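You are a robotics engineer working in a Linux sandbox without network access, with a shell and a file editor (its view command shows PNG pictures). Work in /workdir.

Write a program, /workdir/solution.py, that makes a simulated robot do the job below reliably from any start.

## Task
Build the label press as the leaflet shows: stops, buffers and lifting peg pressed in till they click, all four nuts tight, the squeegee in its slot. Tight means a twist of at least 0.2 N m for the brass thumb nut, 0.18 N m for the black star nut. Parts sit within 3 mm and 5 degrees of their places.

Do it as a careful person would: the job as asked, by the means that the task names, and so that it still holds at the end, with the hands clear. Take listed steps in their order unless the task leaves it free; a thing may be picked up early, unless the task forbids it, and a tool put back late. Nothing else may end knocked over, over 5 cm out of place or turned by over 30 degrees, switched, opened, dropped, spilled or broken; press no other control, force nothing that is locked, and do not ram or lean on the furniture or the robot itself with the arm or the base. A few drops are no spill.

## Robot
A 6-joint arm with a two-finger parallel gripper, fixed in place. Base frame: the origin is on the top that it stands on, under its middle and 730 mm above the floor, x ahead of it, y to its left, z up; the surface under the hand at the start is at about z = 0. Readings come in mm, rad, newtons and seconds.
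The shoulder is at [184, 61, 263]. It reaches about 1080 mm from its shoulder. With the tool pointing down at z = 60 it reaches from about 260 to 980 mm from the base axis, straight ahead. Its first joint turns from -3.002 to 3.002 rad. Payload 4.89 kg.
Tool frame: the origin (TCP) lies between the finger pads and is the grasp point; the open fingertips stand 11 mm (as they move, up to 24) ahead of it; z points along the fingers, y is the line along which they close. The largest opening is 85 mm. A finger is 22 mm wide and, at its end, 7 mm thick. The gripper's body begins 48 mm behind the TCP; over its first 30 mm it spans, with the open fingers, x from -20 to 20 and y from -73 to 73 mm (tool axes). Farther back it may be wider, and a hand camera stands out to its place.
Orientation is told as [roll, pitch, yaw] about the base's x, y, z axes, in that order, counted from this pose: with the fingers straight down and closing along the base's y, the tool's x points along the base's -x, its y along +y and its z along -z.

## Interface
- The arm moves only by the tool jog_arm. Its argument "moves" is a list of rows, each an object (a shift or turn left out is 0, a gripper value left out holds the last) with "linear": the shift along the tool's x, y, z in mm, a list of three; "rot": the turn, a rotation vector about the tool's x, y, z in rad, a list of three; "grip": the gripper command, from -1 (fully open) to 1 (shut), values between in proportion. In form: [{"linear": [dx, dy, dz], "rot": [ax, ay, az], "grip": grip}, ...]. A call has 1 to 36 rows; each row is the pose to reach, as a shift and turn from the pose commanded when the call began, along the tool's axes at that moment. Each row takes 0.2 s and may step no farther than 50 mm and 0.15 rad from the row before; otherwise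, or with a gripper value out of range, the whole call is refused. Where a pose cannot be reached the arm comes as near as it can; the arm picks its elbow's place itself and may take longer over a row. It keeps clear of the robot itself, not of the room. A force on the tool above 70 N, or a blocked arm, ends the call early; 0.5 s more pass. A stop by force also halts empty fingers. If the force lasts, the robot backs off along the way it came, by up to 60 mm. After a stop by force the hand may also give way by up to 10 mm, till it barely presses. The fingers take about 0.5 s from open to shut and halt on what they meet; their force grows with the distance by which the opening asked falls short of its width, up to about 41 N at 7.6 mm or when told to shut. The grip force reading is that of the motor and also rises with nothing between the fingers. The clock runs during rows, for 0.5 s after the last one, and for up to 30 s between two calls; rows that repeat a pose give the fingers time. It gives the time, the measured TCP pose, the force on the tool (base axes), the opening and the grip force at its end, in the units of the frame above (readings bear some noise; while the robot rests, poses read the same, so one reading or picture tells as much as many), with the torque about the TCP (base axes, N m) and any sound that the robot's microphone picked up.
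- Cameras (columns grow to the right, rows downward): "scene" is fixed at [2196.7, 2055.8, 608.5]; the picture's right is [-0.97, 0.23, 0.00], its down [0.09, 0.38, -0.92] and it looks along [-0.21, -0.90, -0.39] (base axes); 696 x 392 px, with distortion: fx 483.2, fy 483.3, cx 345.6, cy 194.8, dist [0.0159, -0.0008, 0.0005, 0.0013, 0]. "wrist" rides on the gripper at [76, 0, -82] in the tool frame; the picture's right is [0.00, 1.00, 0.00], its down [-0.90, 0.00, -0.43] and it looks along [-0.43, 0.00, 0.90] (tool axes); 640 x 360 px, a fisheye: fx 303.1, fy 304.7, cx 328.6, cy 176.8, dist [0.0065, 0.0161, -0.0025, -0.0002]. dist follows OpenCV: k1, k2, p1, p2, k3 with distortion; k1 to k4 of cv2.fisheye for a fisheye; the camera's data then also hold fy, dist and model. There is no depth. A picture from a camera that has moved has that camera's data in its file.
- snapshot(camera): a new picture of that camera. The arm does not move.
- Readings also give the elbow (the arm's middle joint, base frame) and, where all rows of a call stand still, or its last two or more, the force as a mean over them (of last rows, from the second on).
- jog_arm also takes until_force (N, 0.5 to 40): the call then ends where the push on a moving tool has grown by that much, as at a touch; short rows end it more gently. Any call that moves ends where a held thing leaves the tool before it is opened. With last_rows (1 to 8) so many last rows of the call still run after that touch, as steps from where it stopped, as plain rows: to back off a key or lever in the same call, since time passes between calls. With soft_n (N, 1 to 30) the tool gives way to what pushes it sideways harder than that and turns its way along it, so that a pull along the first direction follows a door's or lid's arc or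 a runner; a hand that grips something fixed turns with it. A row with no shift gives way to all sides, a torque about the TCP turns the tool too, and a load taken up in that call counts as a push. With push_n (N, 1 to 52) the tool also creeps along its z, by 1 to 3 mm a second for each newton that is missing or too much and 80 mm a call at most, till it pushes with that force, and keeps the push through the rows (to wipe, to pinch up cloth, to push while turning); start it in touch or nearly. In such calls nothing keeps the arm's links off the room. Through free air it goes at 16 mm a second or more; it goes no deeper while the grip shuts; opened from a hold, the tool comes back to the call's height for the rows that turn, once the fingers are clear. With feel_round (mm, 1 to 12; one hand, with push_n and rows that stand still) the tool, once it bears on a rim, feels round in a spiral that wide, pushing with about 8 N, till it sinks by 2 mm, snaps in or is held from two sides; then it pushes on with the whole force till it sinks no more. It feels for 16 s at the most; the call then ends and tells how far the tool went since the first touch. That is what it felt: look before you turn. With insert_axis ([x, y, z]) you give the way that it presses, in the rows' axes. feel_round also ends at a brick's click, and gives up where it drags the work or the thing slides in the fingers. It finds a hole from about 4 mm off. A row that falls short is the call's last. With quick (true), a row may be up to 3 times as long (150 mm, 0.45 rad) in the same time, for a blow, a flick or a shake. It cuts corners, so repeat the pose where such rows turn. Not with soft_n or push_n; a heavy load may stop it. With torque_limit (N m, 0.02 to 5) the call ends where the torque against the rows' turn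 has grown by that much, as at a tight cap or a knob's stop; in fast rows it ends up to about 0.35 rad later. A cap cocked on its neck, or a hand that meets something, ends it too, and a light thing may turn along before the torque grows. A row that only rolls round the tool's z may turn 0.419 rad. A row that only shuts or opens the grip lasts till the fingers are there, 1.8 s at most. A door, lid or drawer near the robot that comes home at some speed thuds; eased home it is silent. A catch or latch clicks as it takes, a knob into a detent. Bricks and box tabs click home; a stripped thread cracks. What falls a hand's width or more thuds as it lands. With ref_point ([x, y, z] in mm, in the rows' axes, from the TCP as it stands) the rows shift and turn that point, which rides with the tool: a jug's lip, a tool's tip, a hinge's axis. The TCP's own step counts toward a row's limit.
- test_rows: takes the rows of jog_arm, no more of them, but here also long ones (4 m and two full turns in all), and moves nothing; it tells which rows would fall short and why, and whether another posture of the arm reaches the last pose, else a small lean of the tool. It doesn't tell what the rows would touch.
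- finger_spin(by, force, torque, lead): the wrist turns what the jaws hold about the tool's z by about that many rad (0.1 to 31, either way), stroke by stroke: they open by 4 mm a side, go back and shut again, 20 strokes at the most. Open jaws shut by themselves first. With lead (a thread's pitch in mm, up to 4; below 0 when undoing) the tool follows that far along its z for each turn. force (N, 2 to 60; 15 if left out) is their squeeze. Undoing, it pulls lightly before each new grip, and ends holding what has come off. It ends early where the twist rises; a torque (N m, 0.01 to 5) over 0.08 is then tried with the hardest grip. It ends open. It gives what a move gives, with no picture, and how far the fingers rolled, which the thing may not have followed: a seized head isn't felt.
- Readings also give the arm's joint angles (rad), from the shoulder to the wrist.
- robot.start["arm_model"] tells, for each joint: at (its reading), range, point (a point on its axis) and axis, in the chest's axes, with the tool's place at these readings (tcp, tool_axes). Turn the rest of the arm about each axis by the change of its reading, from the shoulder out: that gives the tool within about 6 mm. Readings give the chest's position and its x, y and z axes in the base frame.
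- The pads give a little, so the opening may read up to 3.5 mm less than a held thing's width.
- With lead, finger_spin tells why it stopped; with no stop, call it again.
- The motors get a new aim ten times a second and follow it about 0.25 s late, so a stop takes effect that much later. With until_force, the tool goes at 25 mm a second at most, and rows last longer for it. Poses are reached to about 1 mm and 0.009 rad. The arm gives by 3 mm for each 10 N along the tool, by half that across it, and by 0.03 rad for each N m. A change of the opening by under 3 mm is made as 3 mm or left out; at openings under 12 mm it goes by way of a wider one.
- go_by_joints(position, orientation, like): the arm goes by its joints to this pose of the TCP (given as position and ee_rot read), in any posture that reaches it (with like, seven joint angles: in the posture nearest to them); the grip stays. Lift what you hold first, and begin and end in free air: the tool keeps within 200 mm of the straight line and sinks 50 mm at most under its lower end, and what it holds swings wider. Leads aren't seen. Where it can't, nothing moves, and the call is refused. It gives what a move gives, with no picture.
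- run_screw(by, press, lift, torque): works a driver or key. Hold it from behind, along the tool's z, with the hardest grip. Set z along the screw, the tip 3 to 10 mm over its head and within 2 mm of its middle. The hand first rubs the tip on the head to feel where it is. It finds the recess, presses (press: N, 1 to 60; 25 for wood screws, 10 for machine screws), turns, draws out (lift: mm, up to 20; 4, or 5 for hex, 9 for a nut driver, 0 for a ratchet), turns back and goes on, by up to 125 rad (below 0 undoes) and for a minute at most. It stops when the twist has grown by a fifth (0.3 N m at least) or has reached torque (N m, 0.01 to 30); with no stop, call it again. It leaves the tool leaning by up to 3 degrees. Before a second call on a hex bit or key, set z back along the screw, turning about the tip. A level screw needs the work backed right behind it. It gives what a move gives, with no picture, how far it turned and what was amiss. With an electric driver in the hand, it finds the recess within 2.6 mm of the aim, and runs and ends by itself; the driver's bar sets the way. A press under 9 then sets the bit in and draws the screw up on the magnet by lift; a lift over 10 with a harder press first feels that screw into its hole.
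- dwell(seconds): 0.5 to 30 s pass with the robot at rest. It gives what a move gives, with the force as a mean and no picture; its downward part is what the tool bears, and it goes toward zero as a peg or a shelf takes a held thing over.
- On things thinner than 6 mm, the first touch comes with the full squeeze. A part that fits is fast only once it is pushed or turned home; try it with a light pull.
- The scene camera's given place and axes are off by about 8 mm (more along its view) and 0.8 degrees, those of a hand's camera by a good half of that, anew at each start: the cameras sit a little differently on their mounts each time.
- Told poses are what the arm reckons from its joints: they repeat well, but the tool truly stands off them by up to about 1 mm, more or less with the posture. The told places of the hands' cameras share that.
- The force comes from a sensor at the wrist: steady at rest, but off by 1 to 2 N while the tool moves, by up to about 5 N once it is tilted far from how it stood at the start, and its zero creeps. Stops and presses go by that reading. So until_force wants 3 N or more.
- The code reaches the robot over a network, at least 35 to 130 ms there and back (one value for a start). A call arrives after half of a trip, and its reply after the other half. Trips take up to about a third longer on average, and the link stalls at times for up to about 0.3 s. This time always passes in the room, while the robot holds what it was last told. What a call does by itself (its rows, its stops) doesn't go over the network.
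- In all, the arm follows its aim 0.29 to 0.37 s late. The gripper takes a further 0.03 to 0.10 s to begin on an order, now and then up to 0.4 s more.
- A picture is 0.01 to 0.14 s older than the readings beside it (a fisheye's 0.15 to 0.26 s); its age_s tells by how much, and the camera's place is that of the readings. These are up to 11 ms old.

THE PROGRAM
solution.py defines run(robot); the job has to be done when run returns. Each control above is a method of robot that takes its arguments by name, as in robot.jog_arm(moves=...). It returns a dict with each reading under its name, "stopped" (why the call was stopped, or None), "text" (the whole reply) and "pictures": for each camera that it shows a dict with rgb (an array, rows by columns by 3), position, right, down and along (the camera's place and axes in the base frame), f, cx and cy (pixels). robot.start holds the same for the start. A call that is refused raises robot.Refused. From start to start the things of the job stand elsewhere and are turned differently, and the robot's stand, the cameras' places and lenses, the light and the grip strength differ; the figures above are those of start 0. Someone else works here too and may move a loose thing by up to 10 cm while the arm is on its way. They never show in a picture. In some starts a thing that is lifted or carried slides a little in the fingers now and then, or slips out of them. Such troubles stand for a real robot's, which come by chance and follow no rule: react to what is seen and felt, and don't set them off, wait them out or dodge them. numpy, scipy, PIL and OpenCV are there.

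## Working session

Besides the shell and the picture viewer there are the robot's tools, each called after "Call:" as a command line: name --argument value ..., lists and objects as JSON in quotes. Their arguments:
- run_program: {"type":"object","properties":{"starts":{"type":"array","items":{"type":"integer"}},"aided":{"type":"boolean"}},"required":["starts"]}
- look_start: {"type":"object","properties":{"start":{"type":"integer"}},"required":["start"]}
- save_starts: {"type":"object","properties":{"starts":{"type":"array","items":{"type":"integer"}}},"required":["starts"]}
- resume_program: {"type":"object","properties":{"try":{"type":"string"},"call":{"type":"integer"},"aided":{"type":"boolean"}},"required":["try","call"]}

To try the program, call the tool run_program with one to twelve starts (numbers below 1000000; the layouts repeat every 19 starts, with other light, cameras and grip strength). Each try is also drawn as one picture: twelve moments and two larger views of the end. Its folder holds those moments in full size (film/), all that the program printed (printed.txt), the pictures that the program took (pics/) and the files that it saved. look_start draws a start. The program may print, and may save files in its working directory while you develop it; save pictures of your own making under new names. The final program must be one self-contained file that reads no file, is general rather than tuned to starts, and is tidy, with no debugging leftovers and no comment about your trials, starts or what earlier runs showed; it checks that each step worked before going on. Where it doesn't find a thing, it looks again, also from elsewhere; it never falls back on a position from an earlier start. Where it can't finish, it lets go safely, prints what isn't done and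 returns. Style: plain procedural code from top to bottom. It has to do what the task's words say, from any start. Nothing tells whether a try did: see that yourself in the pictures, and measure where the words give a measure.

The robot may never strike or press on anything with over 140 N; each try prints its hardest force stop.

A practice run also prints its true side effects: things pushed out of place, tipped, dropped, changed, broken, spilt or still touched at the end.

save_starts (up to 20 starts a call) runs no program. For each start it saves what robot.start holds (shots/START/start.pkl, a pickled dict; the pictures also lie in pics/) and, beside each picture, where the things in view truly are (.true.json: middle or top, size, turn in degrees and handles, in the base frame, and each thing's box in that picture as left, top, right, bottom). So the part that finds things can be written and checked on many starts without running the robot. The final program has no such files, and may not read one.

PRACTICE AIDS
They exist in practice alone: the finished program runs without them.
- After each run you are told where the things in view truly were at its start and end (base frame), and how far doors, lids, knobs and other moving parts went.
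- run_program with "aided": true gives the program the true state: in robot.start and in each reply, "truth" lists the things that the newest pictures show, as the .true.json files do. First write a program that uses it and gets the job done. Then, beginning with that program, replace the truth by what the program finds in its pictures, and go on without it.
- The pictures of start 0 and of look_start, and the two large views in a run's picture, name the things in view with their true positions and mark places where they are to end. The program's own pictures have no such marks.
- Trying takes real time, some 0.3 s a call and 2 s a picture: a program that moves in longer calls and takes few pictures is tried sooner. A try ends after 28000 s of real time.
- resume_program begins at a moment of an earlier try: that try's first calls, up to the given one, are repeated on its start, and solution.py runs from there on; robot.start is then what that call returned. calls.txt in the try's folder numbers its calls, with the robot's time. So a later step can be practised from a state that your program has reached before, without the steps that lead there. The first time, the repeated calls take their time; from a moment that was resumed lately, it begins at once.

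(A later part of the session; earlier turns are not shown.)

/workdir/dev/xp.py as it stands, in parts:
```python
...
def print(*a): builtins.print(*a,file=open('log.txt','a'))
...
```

View /workdir/dev/v.png

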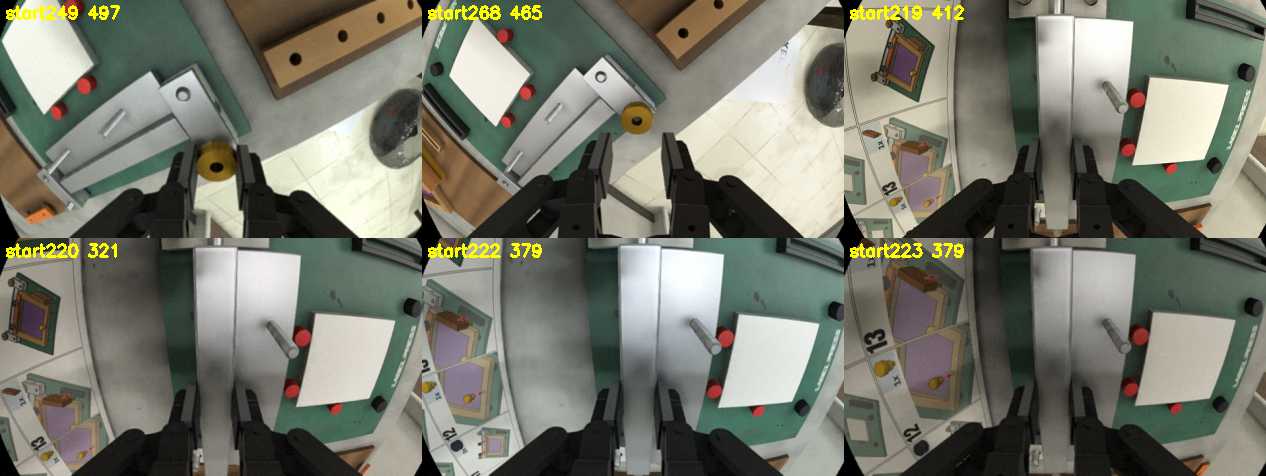

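Call:
run_program --starts '[300,301,302,303,304,305,306,307,308,309]'

```text
start 300: the program ran to its end; ended at 1469 s after 496 calls; force stops 0; side effects: none; picture: runs/067_start300/film.png
truly, at the start (base frame, mm): press base middle [442.0, -339.0, 26.0], turned 90.0 degrees; blue shim middle [417.0, -129.0, 20.0], turned 90.0 degrees; white bearing block middle [314.0, -123.0, 16.0], turned 45.0 degrees; keeper plate middle [417.0, -9.0, 21.0], turned 90.0 degrees; blue shim middle [417.0, -69.0, 20.0], turned 90.0 degrees; white bearing block middle [336.0, -6.0, 16.0], turned -42.0 degrees; keeper plate middle [417.0, 51.0, 21.0], turned 90.0 degrees; hinge bar middle [528.0, -620.0, 31.0], turned 93.0 degrees; label screen middle [357.0, -720.0, 18.0], turned 121.0 degrees; orange clamp strip middle [595.0, -617.0, 21.0], turned 93.0 degrees; small squeegee middle [360.0, -523.0, 38.0], turned 93.0 degrees; red lay stop middle [562.0, -105.0, 22.0], turned 90.0 degrees; red lay stop middle [562.0, -61.0, 22.0], turned 90.0 degrees; black buffer middle [562.0, -17.0, 23.0], turned 90.0 degrees; black buffer middle [562.0, 27.0, 23.0], turned 90.0 degrees; brass thumb nut middle [522.0, -152.0, 17.0], turned -3.0 degrees
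truly, at the end (base frame, mm): press base middle [442.0, -337.0, 26.0], turned 89.0 degrees; blue shim middle [345.0, -438.0, 16.0], turned 89.0 degrees; white bearing block middle [345.0, -438.0, 26.0], turned 89.0 degrees; keeper plate middle [348.0, -236.0, 38.0], turned 89.0 degrees; blue shim middle [348.0, -235.0, 16.0], turned 89.0 degrees; white bearing block middle [348.0, -235.0, 26.0], turned -91.0 degrees; keeper plate middle [345.0, -437.0, 38.0], turned 89.0 degrees; hinge bar middle [364.0, -336.0, 41.0], turned 89.0 degrees; label screen middle [462.0, -337.0, 36.0], turned 89.0 degrees; orange clamp strip middle [377.0, -335.0, 49.0], turned 89.0 degrees; small squeegee middle [508.0, -232.0, 43.0], turned 89.0 degrees; brass thumb nut middle [326.0, -235.0, 50.0], turned -34.0 degrees; brass thumb nut middle [323.0, -437.0, 50.0], turned 180.0 degrees; black star nut middle [377.0, -381.0, 61.0], turned 42.0 degrees; black star nut middle [378.0, -291.0, 61.0], turned 19.0 degrees; yellow lifting peg middle [546.0, -339.0, 53.0], turned -51.0 degrees
truly, parts that move: white proof box left side turns from 90 (shut) to 0 (open) degrees: 0 at the start, 0 to 0 on the way, 0 at the end; white proof box back wall turns from 90 (shut) to 0 (open) degrees: -0 at the start, -0 to -0 on the way, -0 at the end; white proof box left lid wing turns from 90 (shut) to 0 (open) degrees: 0 at the start, 0 to 0 on the way, 0 at the end
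The press is built.

start 301: the program ran to its end; ended at 1625 s after 587 calls; force stops 0; side effects: none; picture: runs/067_start301/film.png
truly, at the start (base frame, mm): press base middle [442.0, -439.0, 26.0], turned 90.0 degrees; blue shim middle [417.0, -229.0, 19.0], turned 90.0 degrees; white bearing block middle [313.0, -264.0, 16.0], turned -113.0 degrees; keeper plate middle [417.0, -109.0, 21.0], turned 90.0 degrees; blue shim middle [417.0, -169.0, 19.0], turned 90.0 degrees; white bearing block middle [343.0, -28.0, 16.0], turned -15.0 degrees; keeper plate middle [417.0, -49.0, 21.0], turned 90.0 degrees; hinge bar middle [524.0, -739.0, 31.0], turned 90.0 degrees; label screen middle [325.0, -782.0, 18.0], turned 97.0 degrees; orange clamp strip middle [609.0, -599.0, 12.0], turned 87.0 degrees; small squeegee middle [362.0, -634.0, 38.0], turned 90.0 degrees; red lay stop middle [493.0, -156.0, 16.0], turned -85.0 degrees; red lay stop middle [402.0, -12.0, 16.0], turned -78.0 degrees; red lay stop middle [525.0, -196.0, 16.0], turned 109.0 degrees; black buffer middle [562.0, -117.0, 23.0], turned 90.0 degrees; black buffer middle [533.0, -73.0, 18.0], turned 143.0 degrees
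truly, at the end (base frame, mm): press base middle [442.0, -438.0, 26.0], turned 89.0 degrees; white bearing block middle [345.0, -538.0, 26.0], turned -91.0 degrees; keeper plate middle [348.0, -336.0, 37.0], turned 89.0 degrees; white bearing block middle [348.0, -336.0, 26.0], turned -91.0 degrees; keeper plate middle [345.0, -537.0, 37.0], turned 90.0 degrees; hinge bar middle [364.0, -436.0, 41.0], turned 90.0 degrees; label screen middle [462.0, -437.0, 36.0], turned 89.0 degrees; orange clamp strip middle [377.0, -435.0, 49.0], turned 89.0 degrees; small squeegee middle [507.0, -332.0, 43.0], turned 89.0 degrees; brass thumb nut middle [326.0, -335.0, 49.0], turned 179.0 degrees; black star nut middle [377.0, -481.0, 61.0], turned 38.0 degrees; black star nut middle [378.0, -391.0, 61.0], turned 37.0 degrees; yellow lifting peg middle [546.0, -438.0, 52.0], turned 109.0 degrees; press leaflet middle [156.0, -469.0, 133.0], turned 87.0 degrees; fittings board middle [442.0, -139.0, 10.0], turned 90.0 degrees; screen board middle [442.0, -739.0, 11.0], turned 90.0 degrees
truly, parts that move: white proof box left lid wing turns from 90 (shut) to 0 (open) degrees: 0 at the start, 0 to 0 on the way, 0 at the end; white proof box left back ear turns from 90 (shut) to 0 (open) degrees: 0 at the start, 0 to 0 on the way, 0 at the end; white proof box left side turns from 90 (shut) to 0 (open) degrees: 0 at the start, 0 to 0 on the way, 0 at the end
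The press is built.

start 302: the program ran to its end; ended at 1592 s after 550 calls; force stops 0; side effects: none; picture: runs/067_start302/film.png
truly, at the start (base frame, mm): press base middle [391.0, -389.0, 26.0], turned 90.0 degrees; blue shim middle [361.0, -181.0, 20.0], turned 93.0 degrees; white bearing block middle [274.0, -215.0, 16.0], turned 114.0 degrees; keeper plate middle [356.0, -61.0, 21.0], turned 93.0 degrees; blue shim middle [359.0, -121.0, 20.0], turned 93.0 degrees; white bearing block middle [268.0, -40.0, 16.0], turned -177.0 degrees; keeper plate middle [354.0, -1.0, 21.0], turned 93.0 degrees; hinge bar middle [474.0, -688.0, 31.0], turned 90.0 degrees; label screen middle [306.0, -813.0, 18.0], turned -23.0 degrees; orange clamp strip middle [573.0, -586.0, 10.0], turned -91.0 degrees; small squeegee middle [373.0, -630.0, 38.0], turned -135.0 degrees; red lay stop middle [506.0, -150.0, 22.0], turned -14.0 degrees; red lay stop middle [474.0, -72.0, 16.0], turned -91.0 degrees; red lay stop middle [503.0, -107.0, 22.0], turned 93.0 degrees; black buffer middle [502.0, -62.0, 23.0], turned 93.0 degrees; black buffer middle [500.0, -18.0, 23.0], turned 93.0 degrees
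truly, at the end (base frame, mm): press base middle [391.0, -387.0, 26.0], turned 89.0 degrees; white bearing block middle [297.0, -285.0, 26.0], turned 89.0 degrees; keeper plate middle [296.0, -285.0, 38.0], turned 89.0 degrees; white bearing block middle [294.0, -486.0, 26.0], turned 89.0 degrees; keeper plate middle [295.0, -486.0, 38.0], turned 89.0 degrees; hinge bar middle [313.0, -386.0, 41.0], turned 89.0 degrees; label screen middle [410.0, -387.0, 36.0], turned 90.0 degrees; orange clamp strip middle [326.0, -386.0, 49.0], turned -91.0 degrees; small squeegee middle [457.0, -281.0, 43.0], turned -90.0 degrees; brass thumb nut middle [275.0, -284.0, 50.0], turned 62.0 degrees; black star nut middle [326.0, -431.0, 61.0], turned 45.0 degrees; black star nut middle [328.0, -341.0, 61.0], turned -73.0 degrees; yellow lifting peg middle [494.0, -388.0, 52.0], turned 52.0 degrees; press leaflet middle [129.0, -387.0, 133.0], turned 88.0 degrees; fittings board middle [383.0, -90.0, 11.0], turned 93.0 degrees; screen board middle [391.0, -689.0, 12.0], turned 90.0 degrees
truly, parts that move: white proof box lid turns from 90 (shut) to 0 (open) degrees: 0 at the start, 0 to 0 on the way, 0 at the end
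strip: the strip is not where it was put
The press is built.

start 303: the program ran to its end; ended at 1566 s after 553 calls; force stops 0; side effects: none; picture: runs/067_start303/film.png
truly, at the start (base frame, mm): press base middle [442.0, -339.0, 26.0], turned 90.0 degrees; blue shim middle [417.0, -129.0, 20.0], turned 90.0 degrees; white bearing block middle [317.0, -64.0, 16.0], turned -5.0 degrees; keeper plate middle [417.0, -9.0, 21.0], turned 90.0 degrees; blue shim middle [417.0, -69.0, 20.0], turned 90.0 degrees; white bearing block middle [330.0, 16.0, 16.0], turned 180.0 degrees; keeper plate middle [417.0, 51.0, 21.0], turned 90.0 degrees; hinge bar middle [529.0, -669.0, 31.0], turned 87.0 degrees; label screen middle [354.0, -728.0, 18.0], turned -116.0 degrees; orange clamp strip middle [596.0, -672.0, 21.0], turned 87.0 degrees; small squeegee middle [371.0, -557.0, 38.0], turned 87.0 degrees; red lay stop middle [524.0, -155.0, 16.0], turned -3.0 degrees; red lay stop middle [562.0, -105.0, 22.0], turned 90.0 degrees; red lay stop middle [562.0, -61.0, 22.0], turned 90.0 degrees; black buffer middle [562.0, -17.0, 23.0], turned 90.0 degrees; black buffer middle [562.0, 27.0, 23.0], turned 90.0 degrees
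truly, at the end (base frame, mm): press base middle [441.0, -337.0, 26.0], turned 89.0 degrees; blue shim middle [345.0, -438.0, 17.0], turned 89.0 degrees; white bearing block middle [347.0, -236.0, 26.0], turned -90.0 degrees; keeper plate middle [347.0, -235.0, 38.0], turned 89.0 degrees; blue shim middle [347.0, -236.0, 17.0], turned 90.0 degrees; white bearing block middle [346.0, -438.0, 26.0], turned -90.0 degrees; keeper plate middle [346.0, -437.0, 38.0], turned 90.0 degrees; hinge bar middle [364.0, -337.0, 41.0], turned 90.0 degrees; label screen middle [461.0, -338.0, 36.0], turned 89.0 degrees; orange clamp strip middle [377.0, -337.0, 49.0], turned 90.0 degrees; small squeegee middle [506.0, -231.0, 43.0], turned 90.0 degrees; brass thumb nut middle [325.0, -235.0, 50.0], turned -78.0 degrees; brass thumb nut middle [323.0, -437.0, 50.0], turned -2.0 degrees; black star nut middle [377.0, -382.0, 61.0], turned -4.0 degrees; black star nut middle [377.0, -292.0, 61.0], turned 75.0 degrees; yellow lifting peg middle [545.0, -339.0, 53.0], turned -13.0 degrees
truly, parts that move: white proof box left lid wing turns from 90 (shut) to 0 (open) degrees: 0 at the start, 0 to 0 on the way, 0 at the end; white proof box left front ear turns from 90 (shut) to 0 (open) degrees: -0 at the start, -0 to -0 on the way, -0 at the end
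block: the fingers did not get down beside the block
squeegee: the hand was stopped as it rose
The press is built.

start 304: the program ran to its end; ended at 1638 s after 612 calls; force stops 0; side effects: none; picture: runs/067_start304/film.png
truly, at the start (base frame, mm): press base middle [442.0, -339.0, 26.0], turned 90.0 degrees; blue shim middle [417.0, -129.0, 20.0], turned 90.0 degrees; white bearing block middle [320.0, -79.0, 16.0], turned 77.0 degrees; keeper plate middle [417.0, -9.0, 21.0], turned 90.0 degrees; blue shim middle [417.0, -69.0, 20.0], turned 90.0 degrees; white bearing block middle [330.0, 16.0, 16.0], turned -180.0 degrees; keeper plate middle [417.0, 51.0, 21.0], turned 90.0 degrees; hinge bar middle [522.0, -628.0, 31.0], turned 93.0 degrees; label screen middle [316.0, -693.0, 18.0], turned 129.0 degrees; orange clamp strip middle [632.0, -597.0, 4.0], turned 95.0 degrees; small squeegee middle [354.0, -532.0, 38.0], turned 93.0 degrees; red lay stop middle [334.0, 71.0, 16.0], turned 12.0 degrees; red lay stop middle [457.0, -167.0, 16.0], turned 20.0 degrees; red lay stop middle [531.0, -59.0, 16.0], turned -65.0 degrees; brass thumb nut middle [500.0, -69.0, 17.0], turned 90.0 degrees; black star nut middle [500.0, -9.0, 17.0], turned 90.0 degrees
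truly, at the end (base frame, mm): press base middle [442.0, -338.0, 26.0], turned 89.0 degrees; blue shim middle [345.0, -437.0, 16.0], turned 90.0 degrees; white bearing block middle [348.0, -235.0, 26.0], turned 90.0 degrees; keeper plate middle [348.0, -236.0, 38.0], turned 89.0 degrees; blue shim middle [348.0, -235.0, 16.0], turned 89.0 degrees; white bearing block middle [345.0, -438.0, 26.0], turned 89.0 degrees; keeper plate middle [345.0, -437.0, 38.0], turned 89.0 degrees; hinge bar middle [364.0, -337.0, 41.0], turned 90.0 degrees; label screen middle [461.0, -338.0, 36.0], turned 89.0 degrees; orange clamp strip middle [377.0, -337.0, 49.0], turned 89.0 degrees; small squeegee middle [508.0, -231.0, 43.0], turned 89.0 degrees; brass thumb nut middle [326.0, -235.0, 50.0], turned 72.0 degrees; brass thumb nut middle [324.0, -437.0, 50.0], turned 47.0 degrees; black star nut middle [378.0, -292.0, 61.0], turned -17.0 degrees; black star nut middle [377.0, -382.0, 61.0], turned 64.0 degrees; yellow lifting peg middle [545.0, -339.0, 52.0], turned -52.0 degrees
truly, parts that move: white proof box left side turns from 90 (shut) to 0 (open) degrees: 0 at the start, 0 to 0 on the way, 0 at the end; white proof box left lid wing turns from 90 (shut) to 0 (open) degrees: 0 at the start, 0 to 0 on the way, 0 at the end
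The press is built.

start 305: the program ran to its end; ended at 1566 s after 542 calls; force stops 0; side effects: none; picture: runs/067_start305/film.png
truly, at the start (base frame, mm): press base middle [442.0, -389.0, 26.0], turned 90.0 degrees; blue shim middle [417.0, -179.0, 19.0], turned 90.0 degrees; white bearing block middle [329.0, -111.0, 16.0], turned 56.0 degrees; keeper plate middle [417.0, -59.0, 21.0], turned 90.0 degrees; blue shim middle [417.0, -119.0, 19.0], turned 90.0 degrees; white bearing block middle [330.0, -34.0, 16.0], turned -180.0 degrees; keeper plate middle [417.0, 1.0, 21.0], turned 90.0 degrees; hinge bar middle [508.0, -688.0, 31.0], turned 95.0 degrees; label screen middle [338.0, -797.0, 18.0], turned 44.0 degrees; orange clamp strip middle [603.0, -678.0, 14.0], turned 87.0 degrees; small squeegee middle [337.0, -598.0, 38.0], turned 95.0 degrees; red lay stop middle [562.0, -199.0, 22.0], turned 90.0 degrees; red lay stop middle [468.0, -215.0, 16.0], turned -79.0 degrees; red lay stop middle [322.0, -187.0, 16.0], turned 82.0 degrees; black buffer middle [562.0, -67.0, 23.0], turned 90.0 degrees; black buffer middle [532.0, -12.0, 18.0], turned -172.0 degrees
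truly, at the end (base frame, mm): press base middle [441.0, -388.0, 26.0], turned 89.0 degrees; white bearing block middle [346.0, -287.0, 26.0], turned 90.0 degrees; keeper plate middle [347.0, -287.0, 37.0], turned 90.0 degrees; white bearing block middle [344.0, -489.0, 26.0], turned -90.0 degrees; keeper plate middle [345.0, -488.0, 37.0], turned 89.0 degrees; hinge bar middle [363.0, -387.0, 41.0], turned 90.0 degrees; label screen middle [460.0, -387.0, 36.0], turned 90.0 degrees; orange clamp strip middle [375.0, -386.0, 49.0], turned 90.0 degrees; small squeegee middle [507.0, -281.0, 43.0], turned 89.0 degrees; brass thumb nut middle [325.0, -286.0, 49.0], turned 44.0 degrees; black star nut middle [376.0, -432.0, 61.0], turned 42.0 degrees; black star nut middle [377.0, -342.0, 61.0], turned 26.0 degrees; yellow lifting peg middle [544.0, -387.0, 52.0], turned -33.0 degrees; press leaflet middle [125.0, -469.0, 133.0], turned 81.0 degrees; fittings board middle [442.0, -89.0, 10.0], turned 90.0 degrees; screen board middle [426.0, -695.0, 11.0], turned 95.0 degrees
truly, parts that move: white proof box left lid wing turns from 90 (shut) to 0 (open) degrees: 0 at the start, 0 to 0 on the way, 0 at the end; white proof box lid turns from 90 (shut) to 0 (open) degrees: 0 at the start, 0 to 0 on the way, 0 at the end; white proof box lid flap turns from 90 (shut) to 0 (open) degrees: 0 at the start, 0 to 0 on the way, 0 at the end; white proof box back wall turns from 90 (shut) to 0 (open) degrees: -0 at the start, -0 to -0 on the way, -0 at the end; white proof box left front ear turns from 90 (shut) to 0 (open) degrees: -0 at the start, -0 to -0 on the way, -0 at the end; white proof box left side turns from 90 (shut) to 0 (open) degrees: 0 at the start, 0 to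 0 on the way, 0 at the end
The press is built.

start 306: the program ran to its end; ended at 1678 s after 610 calls; force stops 1, the hardest at 70 N; side effects: none; picture: runs/067_start306/film.png
truly, at the start (base frame, mm): press base middle [466.0, -426.0, 26.0], turned -91.0 degrees; blue shim middle [416.0, -229.0, 20.0], turned 90.0 degrees; white bearing block middle [329.0, -194.0, 16.0], turned -180.0 degrees; keeper plate middle [416.0, -109.0, 21.0], turned 90.0 degrees; blue shim middle [416.0, -169.0, 20.0], turned 90.0 degrees; white bearing block middle [323.0, -107.0, 16.0], turned -67.0 degrees; keeper plate middle [416.0, -49.0, 21.0], turned 90.0 degrees; hinge bar middle [523.0, -728.0, 31.0], turned 91.0 degrees; label screen middle [346.0, -859.0, 18.0], turned -41.0 degrees; orange clamp strip middle [590.0, -727.0, 21.0], turned 91.0 degrees; small squeegee middle [387.0, -699.0, 38.0], turned -102.0 degrees; red lay stop middle [398.0, -264.0, 16.0], turned 172.0 degrees; red lay stop middle [530.0, -101.0, 16.0], turned 47.0 degrees; red lay stop middle [342.0, -247.0, 16.0], turned -163.0 degrees; black buffer middle [562.0, -160.0, 23.0], turned -65.0 degrees; black buffer middle [490.0, -108.0, 18.0], turned 70.0 degrees
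truly, at the end (base frame, mm): press base middle [466.0, -424.0, 26.0], turned -91.0 degrees; white bearing block middle [562.0, -323.0, 26.0], turned -90.0 degrees; keeper plate middle [560.0, -526.0, 38.0], turned 90.0 degrees; blue shim middle [560.0, -526.0, 17.0], turned 90.0 degrees; white bearing block middle [560.0, -527.0, 26.0], turned -90.0 degrees; keeper plate middle [562.0, -323.0, 38.0], turned 90.0 degrees; hinge bar middle [543.0, -426.0, 41.0], turned -90.0 degrees; label screen middle [446.0, -426.0, 36.0], turned -90.0 degrees; orange clamp strip middle [530.0, -426.0, 49.0], turned 90.0 degrees; small squeegee middle [400.0, -531.0, 43.0], turned -91.0 degrees; brass thumb nut middle [582.0, -526.0, 50.0], turned 97.0 degrees; brass thumb nut middle [584.0, -324.0, 50.0], turned 80.0 degrees; black star nut middle [530.0, -381.0, 61.0], turned -124.0 degrees; yellow lifting peg middle [362.0, -425.0, 52.0], turned 47.0 degrees; screen board middle [440.0, -729.0, 12.0], turned 91.0 degrees; press leaflet middle [131.0, -389.0, 133.0], turned 91.0 degrees
truly, parts that move: white proof box left lid wing turns from 90 (shut) to 0 (open) degrees: 0 at the start, 0 to 0 on the way, 0 at the end; white proof box left back ear turns from 90 (shut) to 0 (open) degrees: 0 at the start, 0 to 0 on the way, 0 at the end; white proof box left side turns from 90 (shut) to 0 (open) degrees: 0 at the start, 0 to 0 on the way, 0 at the end
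buffer: the buffer is not where it was
thumb nut: the hand was stopped as it rose
The press is built.

start 307: the program ran to its end; ended at 1535 s after 504 calls; force stops 0; side effects: none; picture: runs/067_start307/film.png
truly, at the start (base frame, mm): press base middle [506.0, -432.0, 26.0], turned -176.0 degrees; blue shim middle [417.0, -229.0, 20.0], turned 90.0 degrees; white bearing block middle [343.0, -238.0, 16.0], turned -17.0 degrees; keeper plate middle [417.0, -109.0, 21.0], turned 90.0 degrees; blue shim middle [417.0, -169.0, 20.0], turned 90.0 degrees; white bearing block middle [322.0, -64.0, 16.0], turned 4.0 degrees; keeper plate middle [417.0, -49.0, 21.0], turned 90.0 degrees; hinge bar middle [524.0, -739.0, 31.0], turned 90.0 degrees; label screen middle [328.0, -864.0, 18.0], turned 36.0 degrees; orange clamp strip middle [594.0, -702.0, 19.0], turned 79.0 degrees; small squeegee middle [362.0, -634.0, 38.0], turned 90.0 degrees; red lay stop middle [562.0, -249.0, 22.0], turned 90.0 degrees; red lay stop middle [562.0, -205.0, 22.0], turned 90.0 degrees; red lay stop middle [327.0, -151.0, 16.0], turned -100.0 degrees; black buffer middle [562.0, -117.0, 23.0], turned 90.0 degrees; black buffer middle [562.0, -73.0, 23.0], turned 90.0 degrees
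truly, at the end (base frame, mm): press base middle [505.0, -431.0, 26.0], turned -176.0 degrees; white bearing block middle [412.0, -533.0, 26.0], turned 4.0 degrees; keeper plate middle [411.0, -533.0, 38.0], turned -176.0 degrees; blue shim middle [412.0, -533.0, 17.0], turned 4.0 degrees; white bearing block middle [613.0, -518.0, 26.0], turned 4.0 degrees; keeper plate middle [613.0, -518.0, 38.0], turned -175.0 degrees; hinge bar middle [510.0, -508.0, 41.0], turned -176.0 degrees; label screen middle [502.0, -411.0, 36.0], turned -175.0 degrees; orange clamp strip middle [509.0, -495.0, 49.0], turned 5.0 degrees; small squeegee middle [394.0, -375.0, 43.0], turned 4.0 degrees; brass thumb nut middle [413.0, -555.0, 50.0], turned -56.0 degrees; brass thumb nut middle [614.0, -541.0, 50.0], turned -66.0 degrees; black star nut middle [554.0, -491.0, 61.0], turned 72.0 degrees; yellow lifting peg middle [494.0, -327.0, 52.0], turned 47.0 degrees; press leaflet middle [145.0, -361.0, 133.0], turned 90.0 degrees; fittings board middle [442.0, -139.0, 11.0], turned 90.0 degrees
The press is built.

start 308: the program ran to its end; ended at 1636 s after 593 calls; force stops 0; side effects: none; picture: runs/067_start308/film.png
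truly, at the start (base frame, mm): press base middle [442.0, -439.0, 26.0], turned 90.0 degrees; blue shim middle [417.0, -229.0, 20.0], turned 90.0 degrees; white bearing block middle [330.0, -194.0, 16.0], turned 180.0 degrees; keeper plate middle [417.0, -109.0, 21.0], turned 90.0 degrees; blue shim middle [417.0, -169.0, 20.0], turned 90.0 degrees; white bearing block middle [330.0, -84.0, 16.0], turned 180.0 degrees; keeper plate middle [417.0, -49.0, 21.0], turned 90.0 degrees; hinge bar middle [539.0, -860.0, 31.0], turned 83.0 degrees; label screen middle [361.0, -849.0, 18.0], turned 109.0 degrees; orange clamp strip middle [626.0, -730.0, 11.0], turned -105.0 degrees; small squeegee middle [371.0, -656.0, 38.0], turned 88.0 degrees; red lay stop middle [493.0, -199.0, 16.0], turned -61.0 degrees; red lay stop middle [475.0, -160.0, 16.0], turned 105.0 degrees; red lay stop middle [341.0, -263.0, 16.0], turned 170.0 degrees; black buffer middle [524.0, -72.0, 18.0], turned 164.0 degrees; black buffer middle [562.0, -73.0, 23.0], turned 90.0 degrees
truly, at the end (base frame, mm): press base middle [442.0, -438.0, 26.0], turned 89.0 degrees; white bearing block middle [346.0, -538.0, 26.0], turned -90.0 degrees; keeper plate middle [347.0, -335.0, 38.0], turned 89.0 degrees; white bearing block middle [348.0, -336.0, 26.0], turned -91.0 degrees; keeper plate middle [345.0, -538.0, 38.0], turned 90.0 degrees; hinge bar middle [364.0, -437.0, 41.0], turned 90.0 degrees; label screen middle [462.0, -438.0, 36.0], turned 89.0 degrees; orange clamp strip middle [378.0, -436.0, 49.0], turned -91.0 degrees; small squeegee middle [507.0, -331.0, 43.0], turned 90.0 degrees; brass thumb nut middle [326.0, -336.0, 50.0], turned -60.0 degrees; black star nut middle [377.0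, -482.0, 61.0], turned 50.0 degrees; black star nut middle [378.0, -392.0, 61.0], turned 21.0 degrees; yellow lifting peg middle [546.0, -439.0, 52.0], turned 56.0 degrees; press leaflet middle [141.0, -408.0, 133.0], turned 88.0 degrees; fittings board middle [442.0, -139.0, 11.0], turned 90.0 degrees; screen board middle [447.0, -764.0, 12.0], turned 88.0 degrees
block: the block is not where it was
The press is built.

start 309: the program ran to its end; ended at 1142 s after 470 calls; force stops 1, the hardest at 70 N; side effects: none; picture: runs/067_start309/film.png
truly, at the start (base frame, mm): press base middle [442.0, -439.0, 26.0], turned 90.0 degrees; blue shim middle [417.0, -229.0, 19.0], turned 90.0 degrees; white bearing block middle [323.0, -238.0, 16.0], turned -68.0 degrees; keeper plate middle [417.0, -109.0, 21.0], turned 90.0 degrees; blue shim middle [417.0, -169.0, 19.0], turned 90.0 degrees; white bearing block middle [314.0, -56.0, 16.0], turned 0.0 degrees; keeper plate middle [417.0, -49.0, 21.0], turned 90.0 degrees; hinge bar middle [531.0, -749.0, 31.0], turned -98.0 degrees; label screen middle [313.0, -847.0, 18.0], turned 154.0 degrees; orange clamp strip middle [614.0, -739.0, 9.0], turned -91.0 degrees; small squeegee middle [358.0, -671.0, 38.0], turned 89.0 degrees; red lay stop middle [532.0, -233.0, 16.0], turned -168.0 degrees; red lay stop middle [478.0, -266.0, 16.0], turned 110.0 degrees; red lay stop middle [562.0, -161.0, 22.0], turned 90.0 degrees; black buffer middle [354.0, -89.0, 18.0], turned 0.0 degrees; black buffer middle [334.0, -160.0, 18.0], turned 0.0 degrees
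truly, at the end (base frame, mm): press base middle [442.0, -438.0, 26.0], turned 89.0 degrees; blue shim middle [345.0, -538.0, 16.0], turned 89.0 degrees; white bearing block middle [346.0, -538.0, 26.0], turned -91.0 degrees; keeper plate middle [348.0, -336.0, 37.0], turned 90.0 degrees; white bearing block middle [348.0, -335.0, 26.0], turned -91.0 degrees; hinge bar middle [364.0, -436.0, 41.0], turned 89.0 degrees; label screen middle [315.0, -848.0, 50.0], turned 154.0 degrees; orange clamp strip middle [621.0, -741.0, 4.0], turned -87.0 degrees; small squeegee middle [350.0, -750.0, 38.0], turned 98.0 degrees; yellow lifting peg middle [562.0, -29.0, 28.0], turned 90.0 degrees; screen board middle [446.0, -841.0, 11.0], turned 99.0 degrees; press leaflet middle [158.0, -383.0, 133.0], turned 81.0 degrees
truly, parts that move: white proof box left lid wing turns from 90 (shut) to 0 (open) degrees: 0 at the start, 0 to 0 on the way, 0 at the end; white proof box lid flap turns from 90 (shut) to 0 (open) degrees: 0 at the start, 0 to 0 on the way, 0 at the end; white proof box lid turns from 90 (shut) to 0 (open) degrees: 0 at the start, 0 to 0 on the way, 0 at the end
screen: the screen has shifted in the fingers
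screen: the arm fell short
screen: the arm fell short
screen: the arm fell short
screen: the arm fell short
screen: the arm fell short
screen: the arm fell short
screen: the arm fell short
screen: the arm fell short
screen: the arm fell short
screen: the arm fell short
screen: the arm fell short
screen: the arm fell short
screen: the arm fell short
screen: the arm fell short
screen: the arm fell short
Not done: screen, strip, star nut, star nut, lifting peg, squeegee
```

View /workdir/runs/067_start309/film.png

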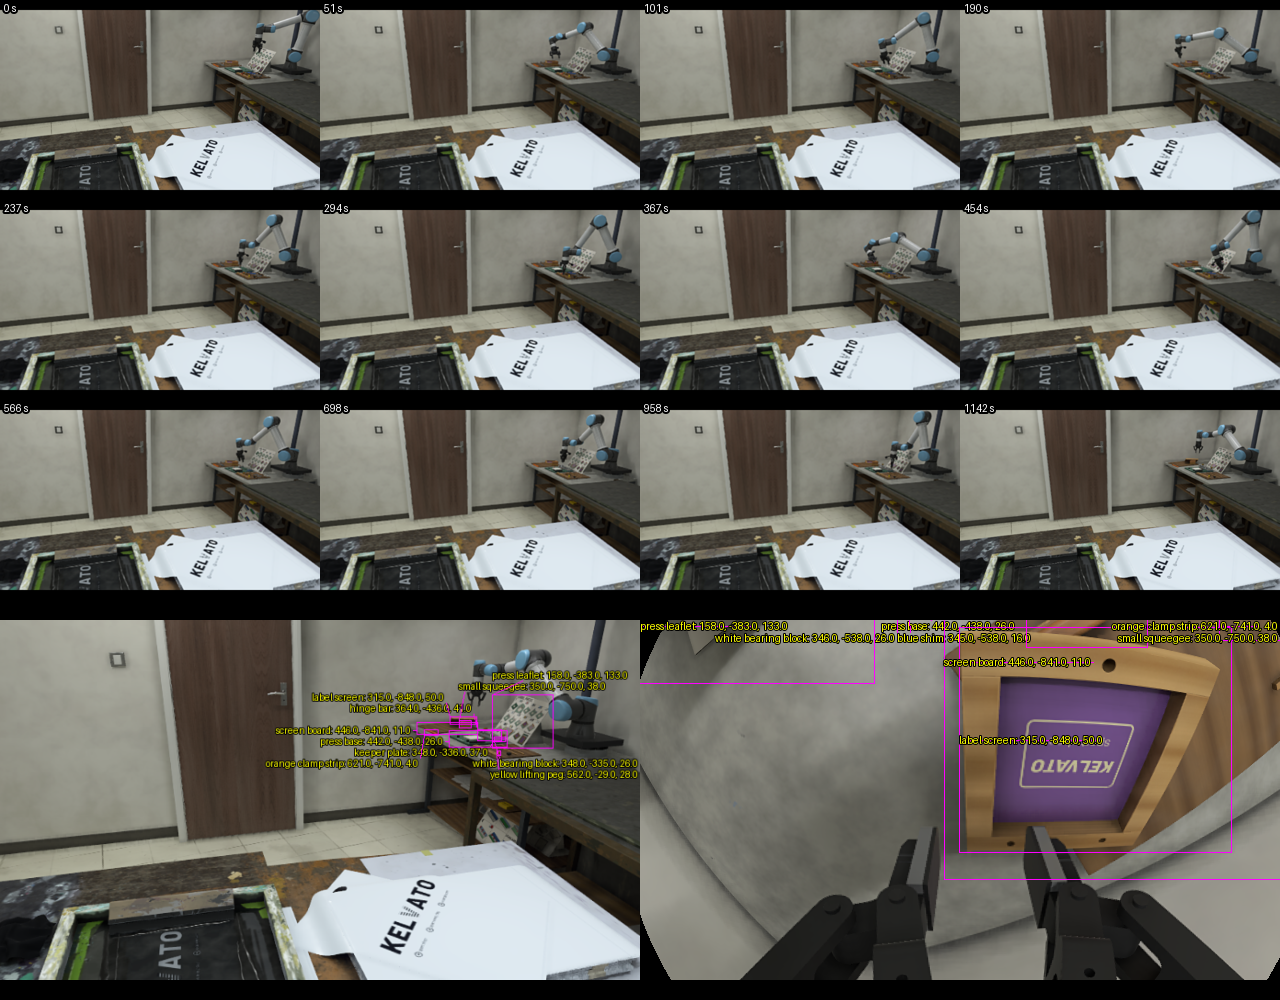

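```bash
cd /workdir; tail -130 runs/067_start309/calls.txt | tr '\n' ';' | cut -c1-3000; ls runs/067_start309/pics | grep png | sort -n | tail -14 | tr '\n' ' '; ls runs/067_start309/film
```

```text
341 647.9 s jog_arm;342 650.8 s jog_arm;343 651.8 s jog_arm;344 653.5 s jog_arm;345 653.5 s snapshot;346 655.1 s jog_arm;347 656.0 s jog_arm;348 658.8 s jog_arm;349 660.5 s jog_arm;350 660.5 s snapshot;351 662.4 s jog_arm;352 664.2 s jog_arm;353 666.1 s jog_arm;354 667.6 s jog_arm;355 669.5 s jog_arm;356 671.0 s jog_arm;357 671.0 s snapshot;358 672.8 s jog_arm;359 676.0 s jog_arm;360 677.2 s jog_arm;361 678.9 s jog_arm;362 679.0 s snapshot;363 682.7 s jog_arm;364 683.6 s jog_arm;365 685.7 s jog_arm;366 687.2 s jog_arm;367 687.2 s snapshot;368 689.0 s jog_arm;369 691.5 s jog_arm;370 692.8 s jog_arm;371 694.3 s jog_arm;372 697.6 s jog_arm;373 699.8 s jog_arm;374 699.8 s snapshot;375 701.7 s jog_arm;376 703.1 s jog_arm;377 704.1 s jog_arm;378 704.2 s snapshot;379 706.0 s jog_arm;380 707.4 s jog_arm;381 707.5 s snapshot;382 771.2 s finger_spin;383 832.0 s finger_spin;384 865.3 s finger_spin;385 866.6 s jog_arm;386 868.0 s jog_arm;387 868.1 s snapshot;388 871.0 s jog_arm;389 874.0 s jog_arm;390 875.5 s jog_arm;391 875.5 s snapshot;392 877.3 s jog_arm;393 879.4 s jog_arm;394 880.7 s jog_arm;395 882.2 s jog_arm;396 884.2 s jog_arm;397 885.5 s jog_arm;398 885.6 s snapshot;399 887.4 s jog_arm;400 888.6 s jog_arm;401 889.7 s jog_arm;402 889.7 s snapshot;403 891.7 s jog_arm;404 893.0 s jog_arm;405 893.1 s snapshot;406 957.7 s finger_spin;407 1018.5 s finger_spin;408 1052.0 s finger_spin;409 1053.0 s jog_arm;410 1054.7 s jog_arm;411 1054.8 s snapshot;412 1059.8 s jog_arm;413 1063.1 s jog_arm;414 1064.6 s jog_arm;415 1064.7 s snapshot;416 1066.5 s jog_arm;417 1069.1 s jog_arm;418 1070.6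 s jog_arm;419 1072.0 s jog_arm;420 1075.7 s jog_arm;421 1075.8 s snapshot;422 1079.4 s jog_arm;423 1081.3 s jog_arm;424 1082.4 s jog_arm;425 1083.2 s jog_arm;426 1085.1 s jog_arm;427 1086.2 s jog_arm;428 1087.1 s jog_arm;429 1089.0 s jog_arm;430 1090.0 s jog_arm;431 1090.9 s jog_arm;432 1092.8 s jog_arm;433 1093.9 s jog_arm;434 1094.8 s jog_arm;435 1096.6 s jog_arm;436 1097.7 s jog_arm;437 1098.6 s jog_arm;438 1100.5 s jog_arm;439 1101.5 s jog_arm;440 1102.4 s jog_arm;441 1104.3 s jog_arm;442 1105.4 s jog_arm;443 1106.3 s jog_arm;444 1108.1 s jog_arm;445 1109.2 s jog_arm;446 1110.1 s jog_arm;447 1112.0 s jog_arm;448 1113.0 s jog_arm;449 1113.9 s jog_arm;450 1115.8 s jog_arm;451 1116.9 s jog_arm;452 1117.8 s jog_arm;453 1119.6 s jog_arm;454 1120.7 s jog_arm;455 1121.6 s jog_arm;456 1123.5 s jog_arm;457 1124.6 s jog_arm;458 1125.4 s jog_arm;459 1127.3 s jog_arm;460 1128.4 s jog_arm;461 1129.3 s jog_arm;462 1131.1 s jog_arm;463 1132.2 s jog_arm;464 1133.1 s jog_arm;465 1135.0 s jog_arm;466 1136.2 s jog_arm;467 1137.4 s jog_arm;468 1139.1 s jog_arm;469 1140.4 s jog_arm;470 1142.0 s jog_arm;
392_wrist.png 397_wrist.png 402_wrist.png 410_wrist.png 414_wrist.png 417_wrist.png 425_wrist.png 429_wrist.png 437_wrist.png 441_wrist.png 444_wrist.png 452_wrist.png 456_wrist.png 463_wrist.png 00_0s.png
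01_51s.png
02_101s.png
03_190s.png
04_237s.png
05_294s.png
06_367s.png
07_454s.png
08_566s.png
09_698s.png
10_958s.png
11_1142s.png
```

```bash
cd /workdir; python3 - <<'E'
import cv2,numpy as np
ims=[cv2.imread(f'runs/067_start309/pics/{n}_wrist.png') for n in (456,463)]
import glob
P=sorted(glob.glob('runs/067_start309/pics/*wrist.png'),key=lambda x:int(x.split('/')[-1].split('_')[0]))
print([p.split('/')[-1][:3] for p in P])
ims2=[cv2.imread(P[i]) for i in (1,21)]
cv2.imwrite('dev/v.png',np.vstack([np.hstack(ims2),np.hstack(ims)]))
E
```

```text
['000', '003', '006', '008', '011', '014', '016', '019', '021', '024', '026', '029', '032', '034', '036', '039', '041', '043', '046', '049', '051', '053', '055', '058', '060', '062', '064', '069', '077', '083', '103', '114', '120', '127', '133', '138', '146', '151', '169', '180', '185', '193', '198', '215', '223', '228', '247', '255', '260', '278', '285', '291', '296', '303', '309', '314', '321', '326', '332', '339', '344', '349', '356', '361', '367', '374', '379', '384', '392', '397', '402', '410', '414', '417', '425', '429', '437', '441', '444', '452', '456', '463']
```

View /workdir/dev/v.png

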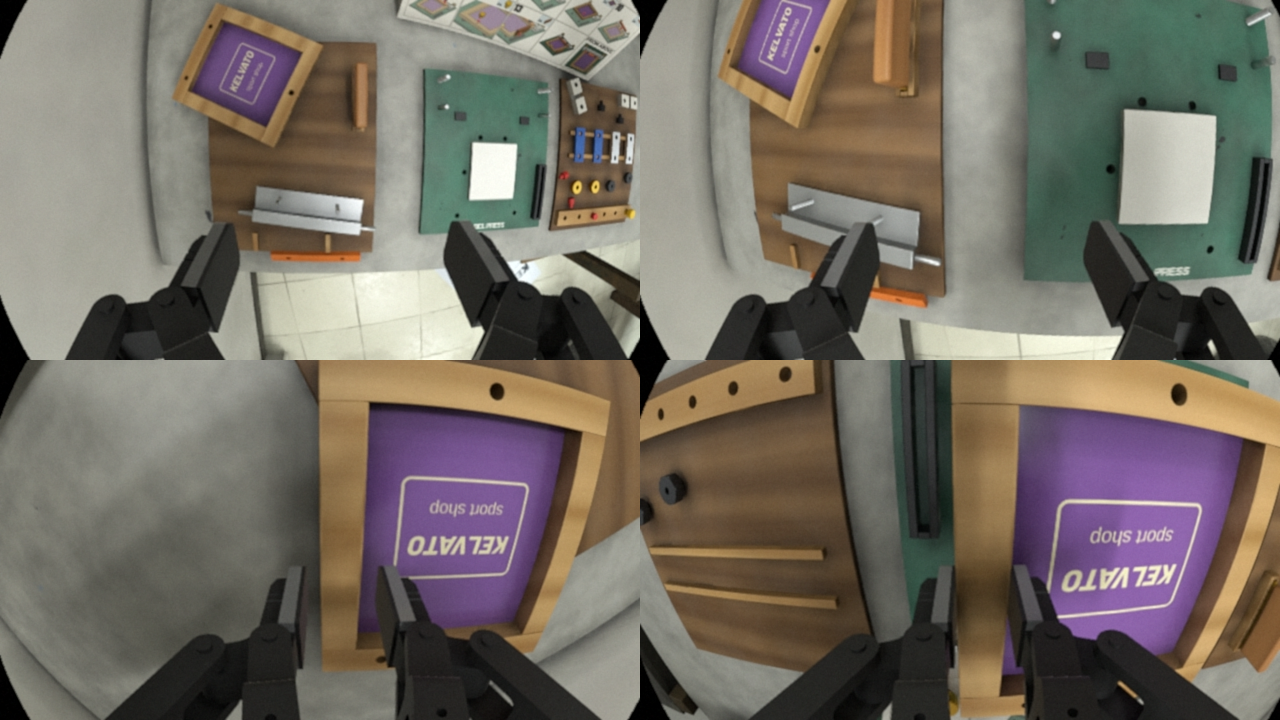

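```bash
cd /workdir; cat > solution.py <<'E'
import numpy as np
def run(robot):
    print(robot.start['position'], robot.start['ee_rot'], robot.start['finger_gap'], robot.start['contact_force'], robot.start['moment'])
    for cam in ('wrist','scene'):
        r = robot.snapshot(camera=cam)
        for t in r['truth']:
            if any(k in str(t.get('name')) for k in ('screen','squeegee')): print(t)
E
```

```text
(no output)
```

Call:
resume_program --try "067_start309" --call 421 --aided true

```text
start 309: the program ran to its end; ended at 1076 s after 2 calls; force stops 1, the hardest at 70 N; side effects: lp screen is still touched; picture: runs/068_start309/film.png
truly, at the start (base frame, mm): press base middle [442.0, -439.0, 26.0], turned 90.0 degrees; blue shim middle [417.0, -229.0, 19.0], turned 90.0 degrees; white bearing block middle [323.0, -238.0, 16.0], turned -68.0 degrees; keeper plate middle [417.0, -109.0, 21.0], turned 90.0 degrees; blue shim middle [417.0, -169.0, 19.0], turned 90.0 degrees; white bearing block middle [314.0, -56.0, 16.0], turned 0.0 degrees; keeper plate middle [417.0, -49.0, 21.0], turned 90.0 degrees; hinge bar middle [531.0, -749.0, 31.0], turned -98.0 degrees; label screen middle [313.0, -847.0, 18.0], turned 154.0 degrees; orange clamp strip middle [614.0, -739.0, 9.0], turned -91.0 degrees; small squeegee middle [358.0, -671.0, 38.0], turned 89.0 degrees; red lay stop middle [532.0, -233.0, 16.0], turned -168.0 degrees; red lay stop middle [478.0, -266.0, 16.0], turned 110.0 degrees; red lay stop middle [562.0, -161.0, 22.0], turned 90.0 degrees; black buffer middle [354.0, -89.0, 18.0], turned 0.0 degrees; black buffer middle [334.0, -160.0, 18.0], turned 0.0 degrees
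truly, at the end (base frame, mm): press base middle [442.0, -438.0, 26.0], turned 89.0 degrees; keeper plate middle [348.0, -336.0, 37.0], turned 90.0 degrees; white bearing block middle [348.0, -335.0, 26.0], turned -91.0 degrees; hinge bar middle [364.0, -436.0, 41.0], turned 89.0 degrees; label screen middle [460.0, -437.0, 78.0], turned 90.0 degrees; orange clamp strip middle [614.0, -739.0, 9.0], turned -91.0 degrees; small squeegee middle [358.0, -671.0, 38.0], turned 89.0 degrees; brass thumb nut middle [326.0, -336.0, 49.0], turned 62.0 degrees; black star nut middle [500.0, -109.0, 17.0], turned 90.0 degrees; black star nut middle [483.0, -39.0, 17.0], turned -26.0 degrees; yellow lifting peg middle [562.0, -29.0, 28.0], turned 90.0 degrees; fittings board middle [442.0, -139.0, 10.0], turned 90.0 degrees; press leaflet middle [158.0, -383.0, 133.0], turned 81.0 degrees; screen board middle [437.0, -777.0, 11.0], turned 89.0 degrees
[462.0, -363.8, 106.1] [-0.007, 0.002, 3.137] 22.1 [-0.7, 0.0, -2.9] [0.11, -0.09, 0.01]
{'name': 'label screen', 'centre': [460.0, -437.0, 78.0], 'size': [170.0, 190.0, 18.0], 'yaw': 90.0, 'tilt': 2, 'foot_top_z': [65.0, 90.0]}
{'name': 'small squeegee', 'centre': [358.0, -671.0, 38.0], 'size': [16.0, 90.0, 58.0], 'yaw': 89.0, 'tilt': 0, 'foot_top_z': [9.0, 67.0]}
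{'name': 'label screen', 'centre': [460.0, -437.0, 78.0], 'size': [170.0, 190.0, 18.0], 'yaw': 90.0, 'tilt': 2, 'foot_top_z': [65.0, 90.0]}
{'name': 'small squeegee', 'centre': [358.0, -671.0, 38.0], 'size': [16.0, 90.0, 58.0], 'yaw': 89.0, 'tilt': 0, 'foot_top_z': [9.0, 67.0]}
{'name': 'screen board', 'centre': [437.0, -777.0, 11.0], 'size': [270.0, 340.0, 23.0], 'yaw': 89.0, 'tilt': 0, 'foot_top_z': [0.0, 23.0]}
```

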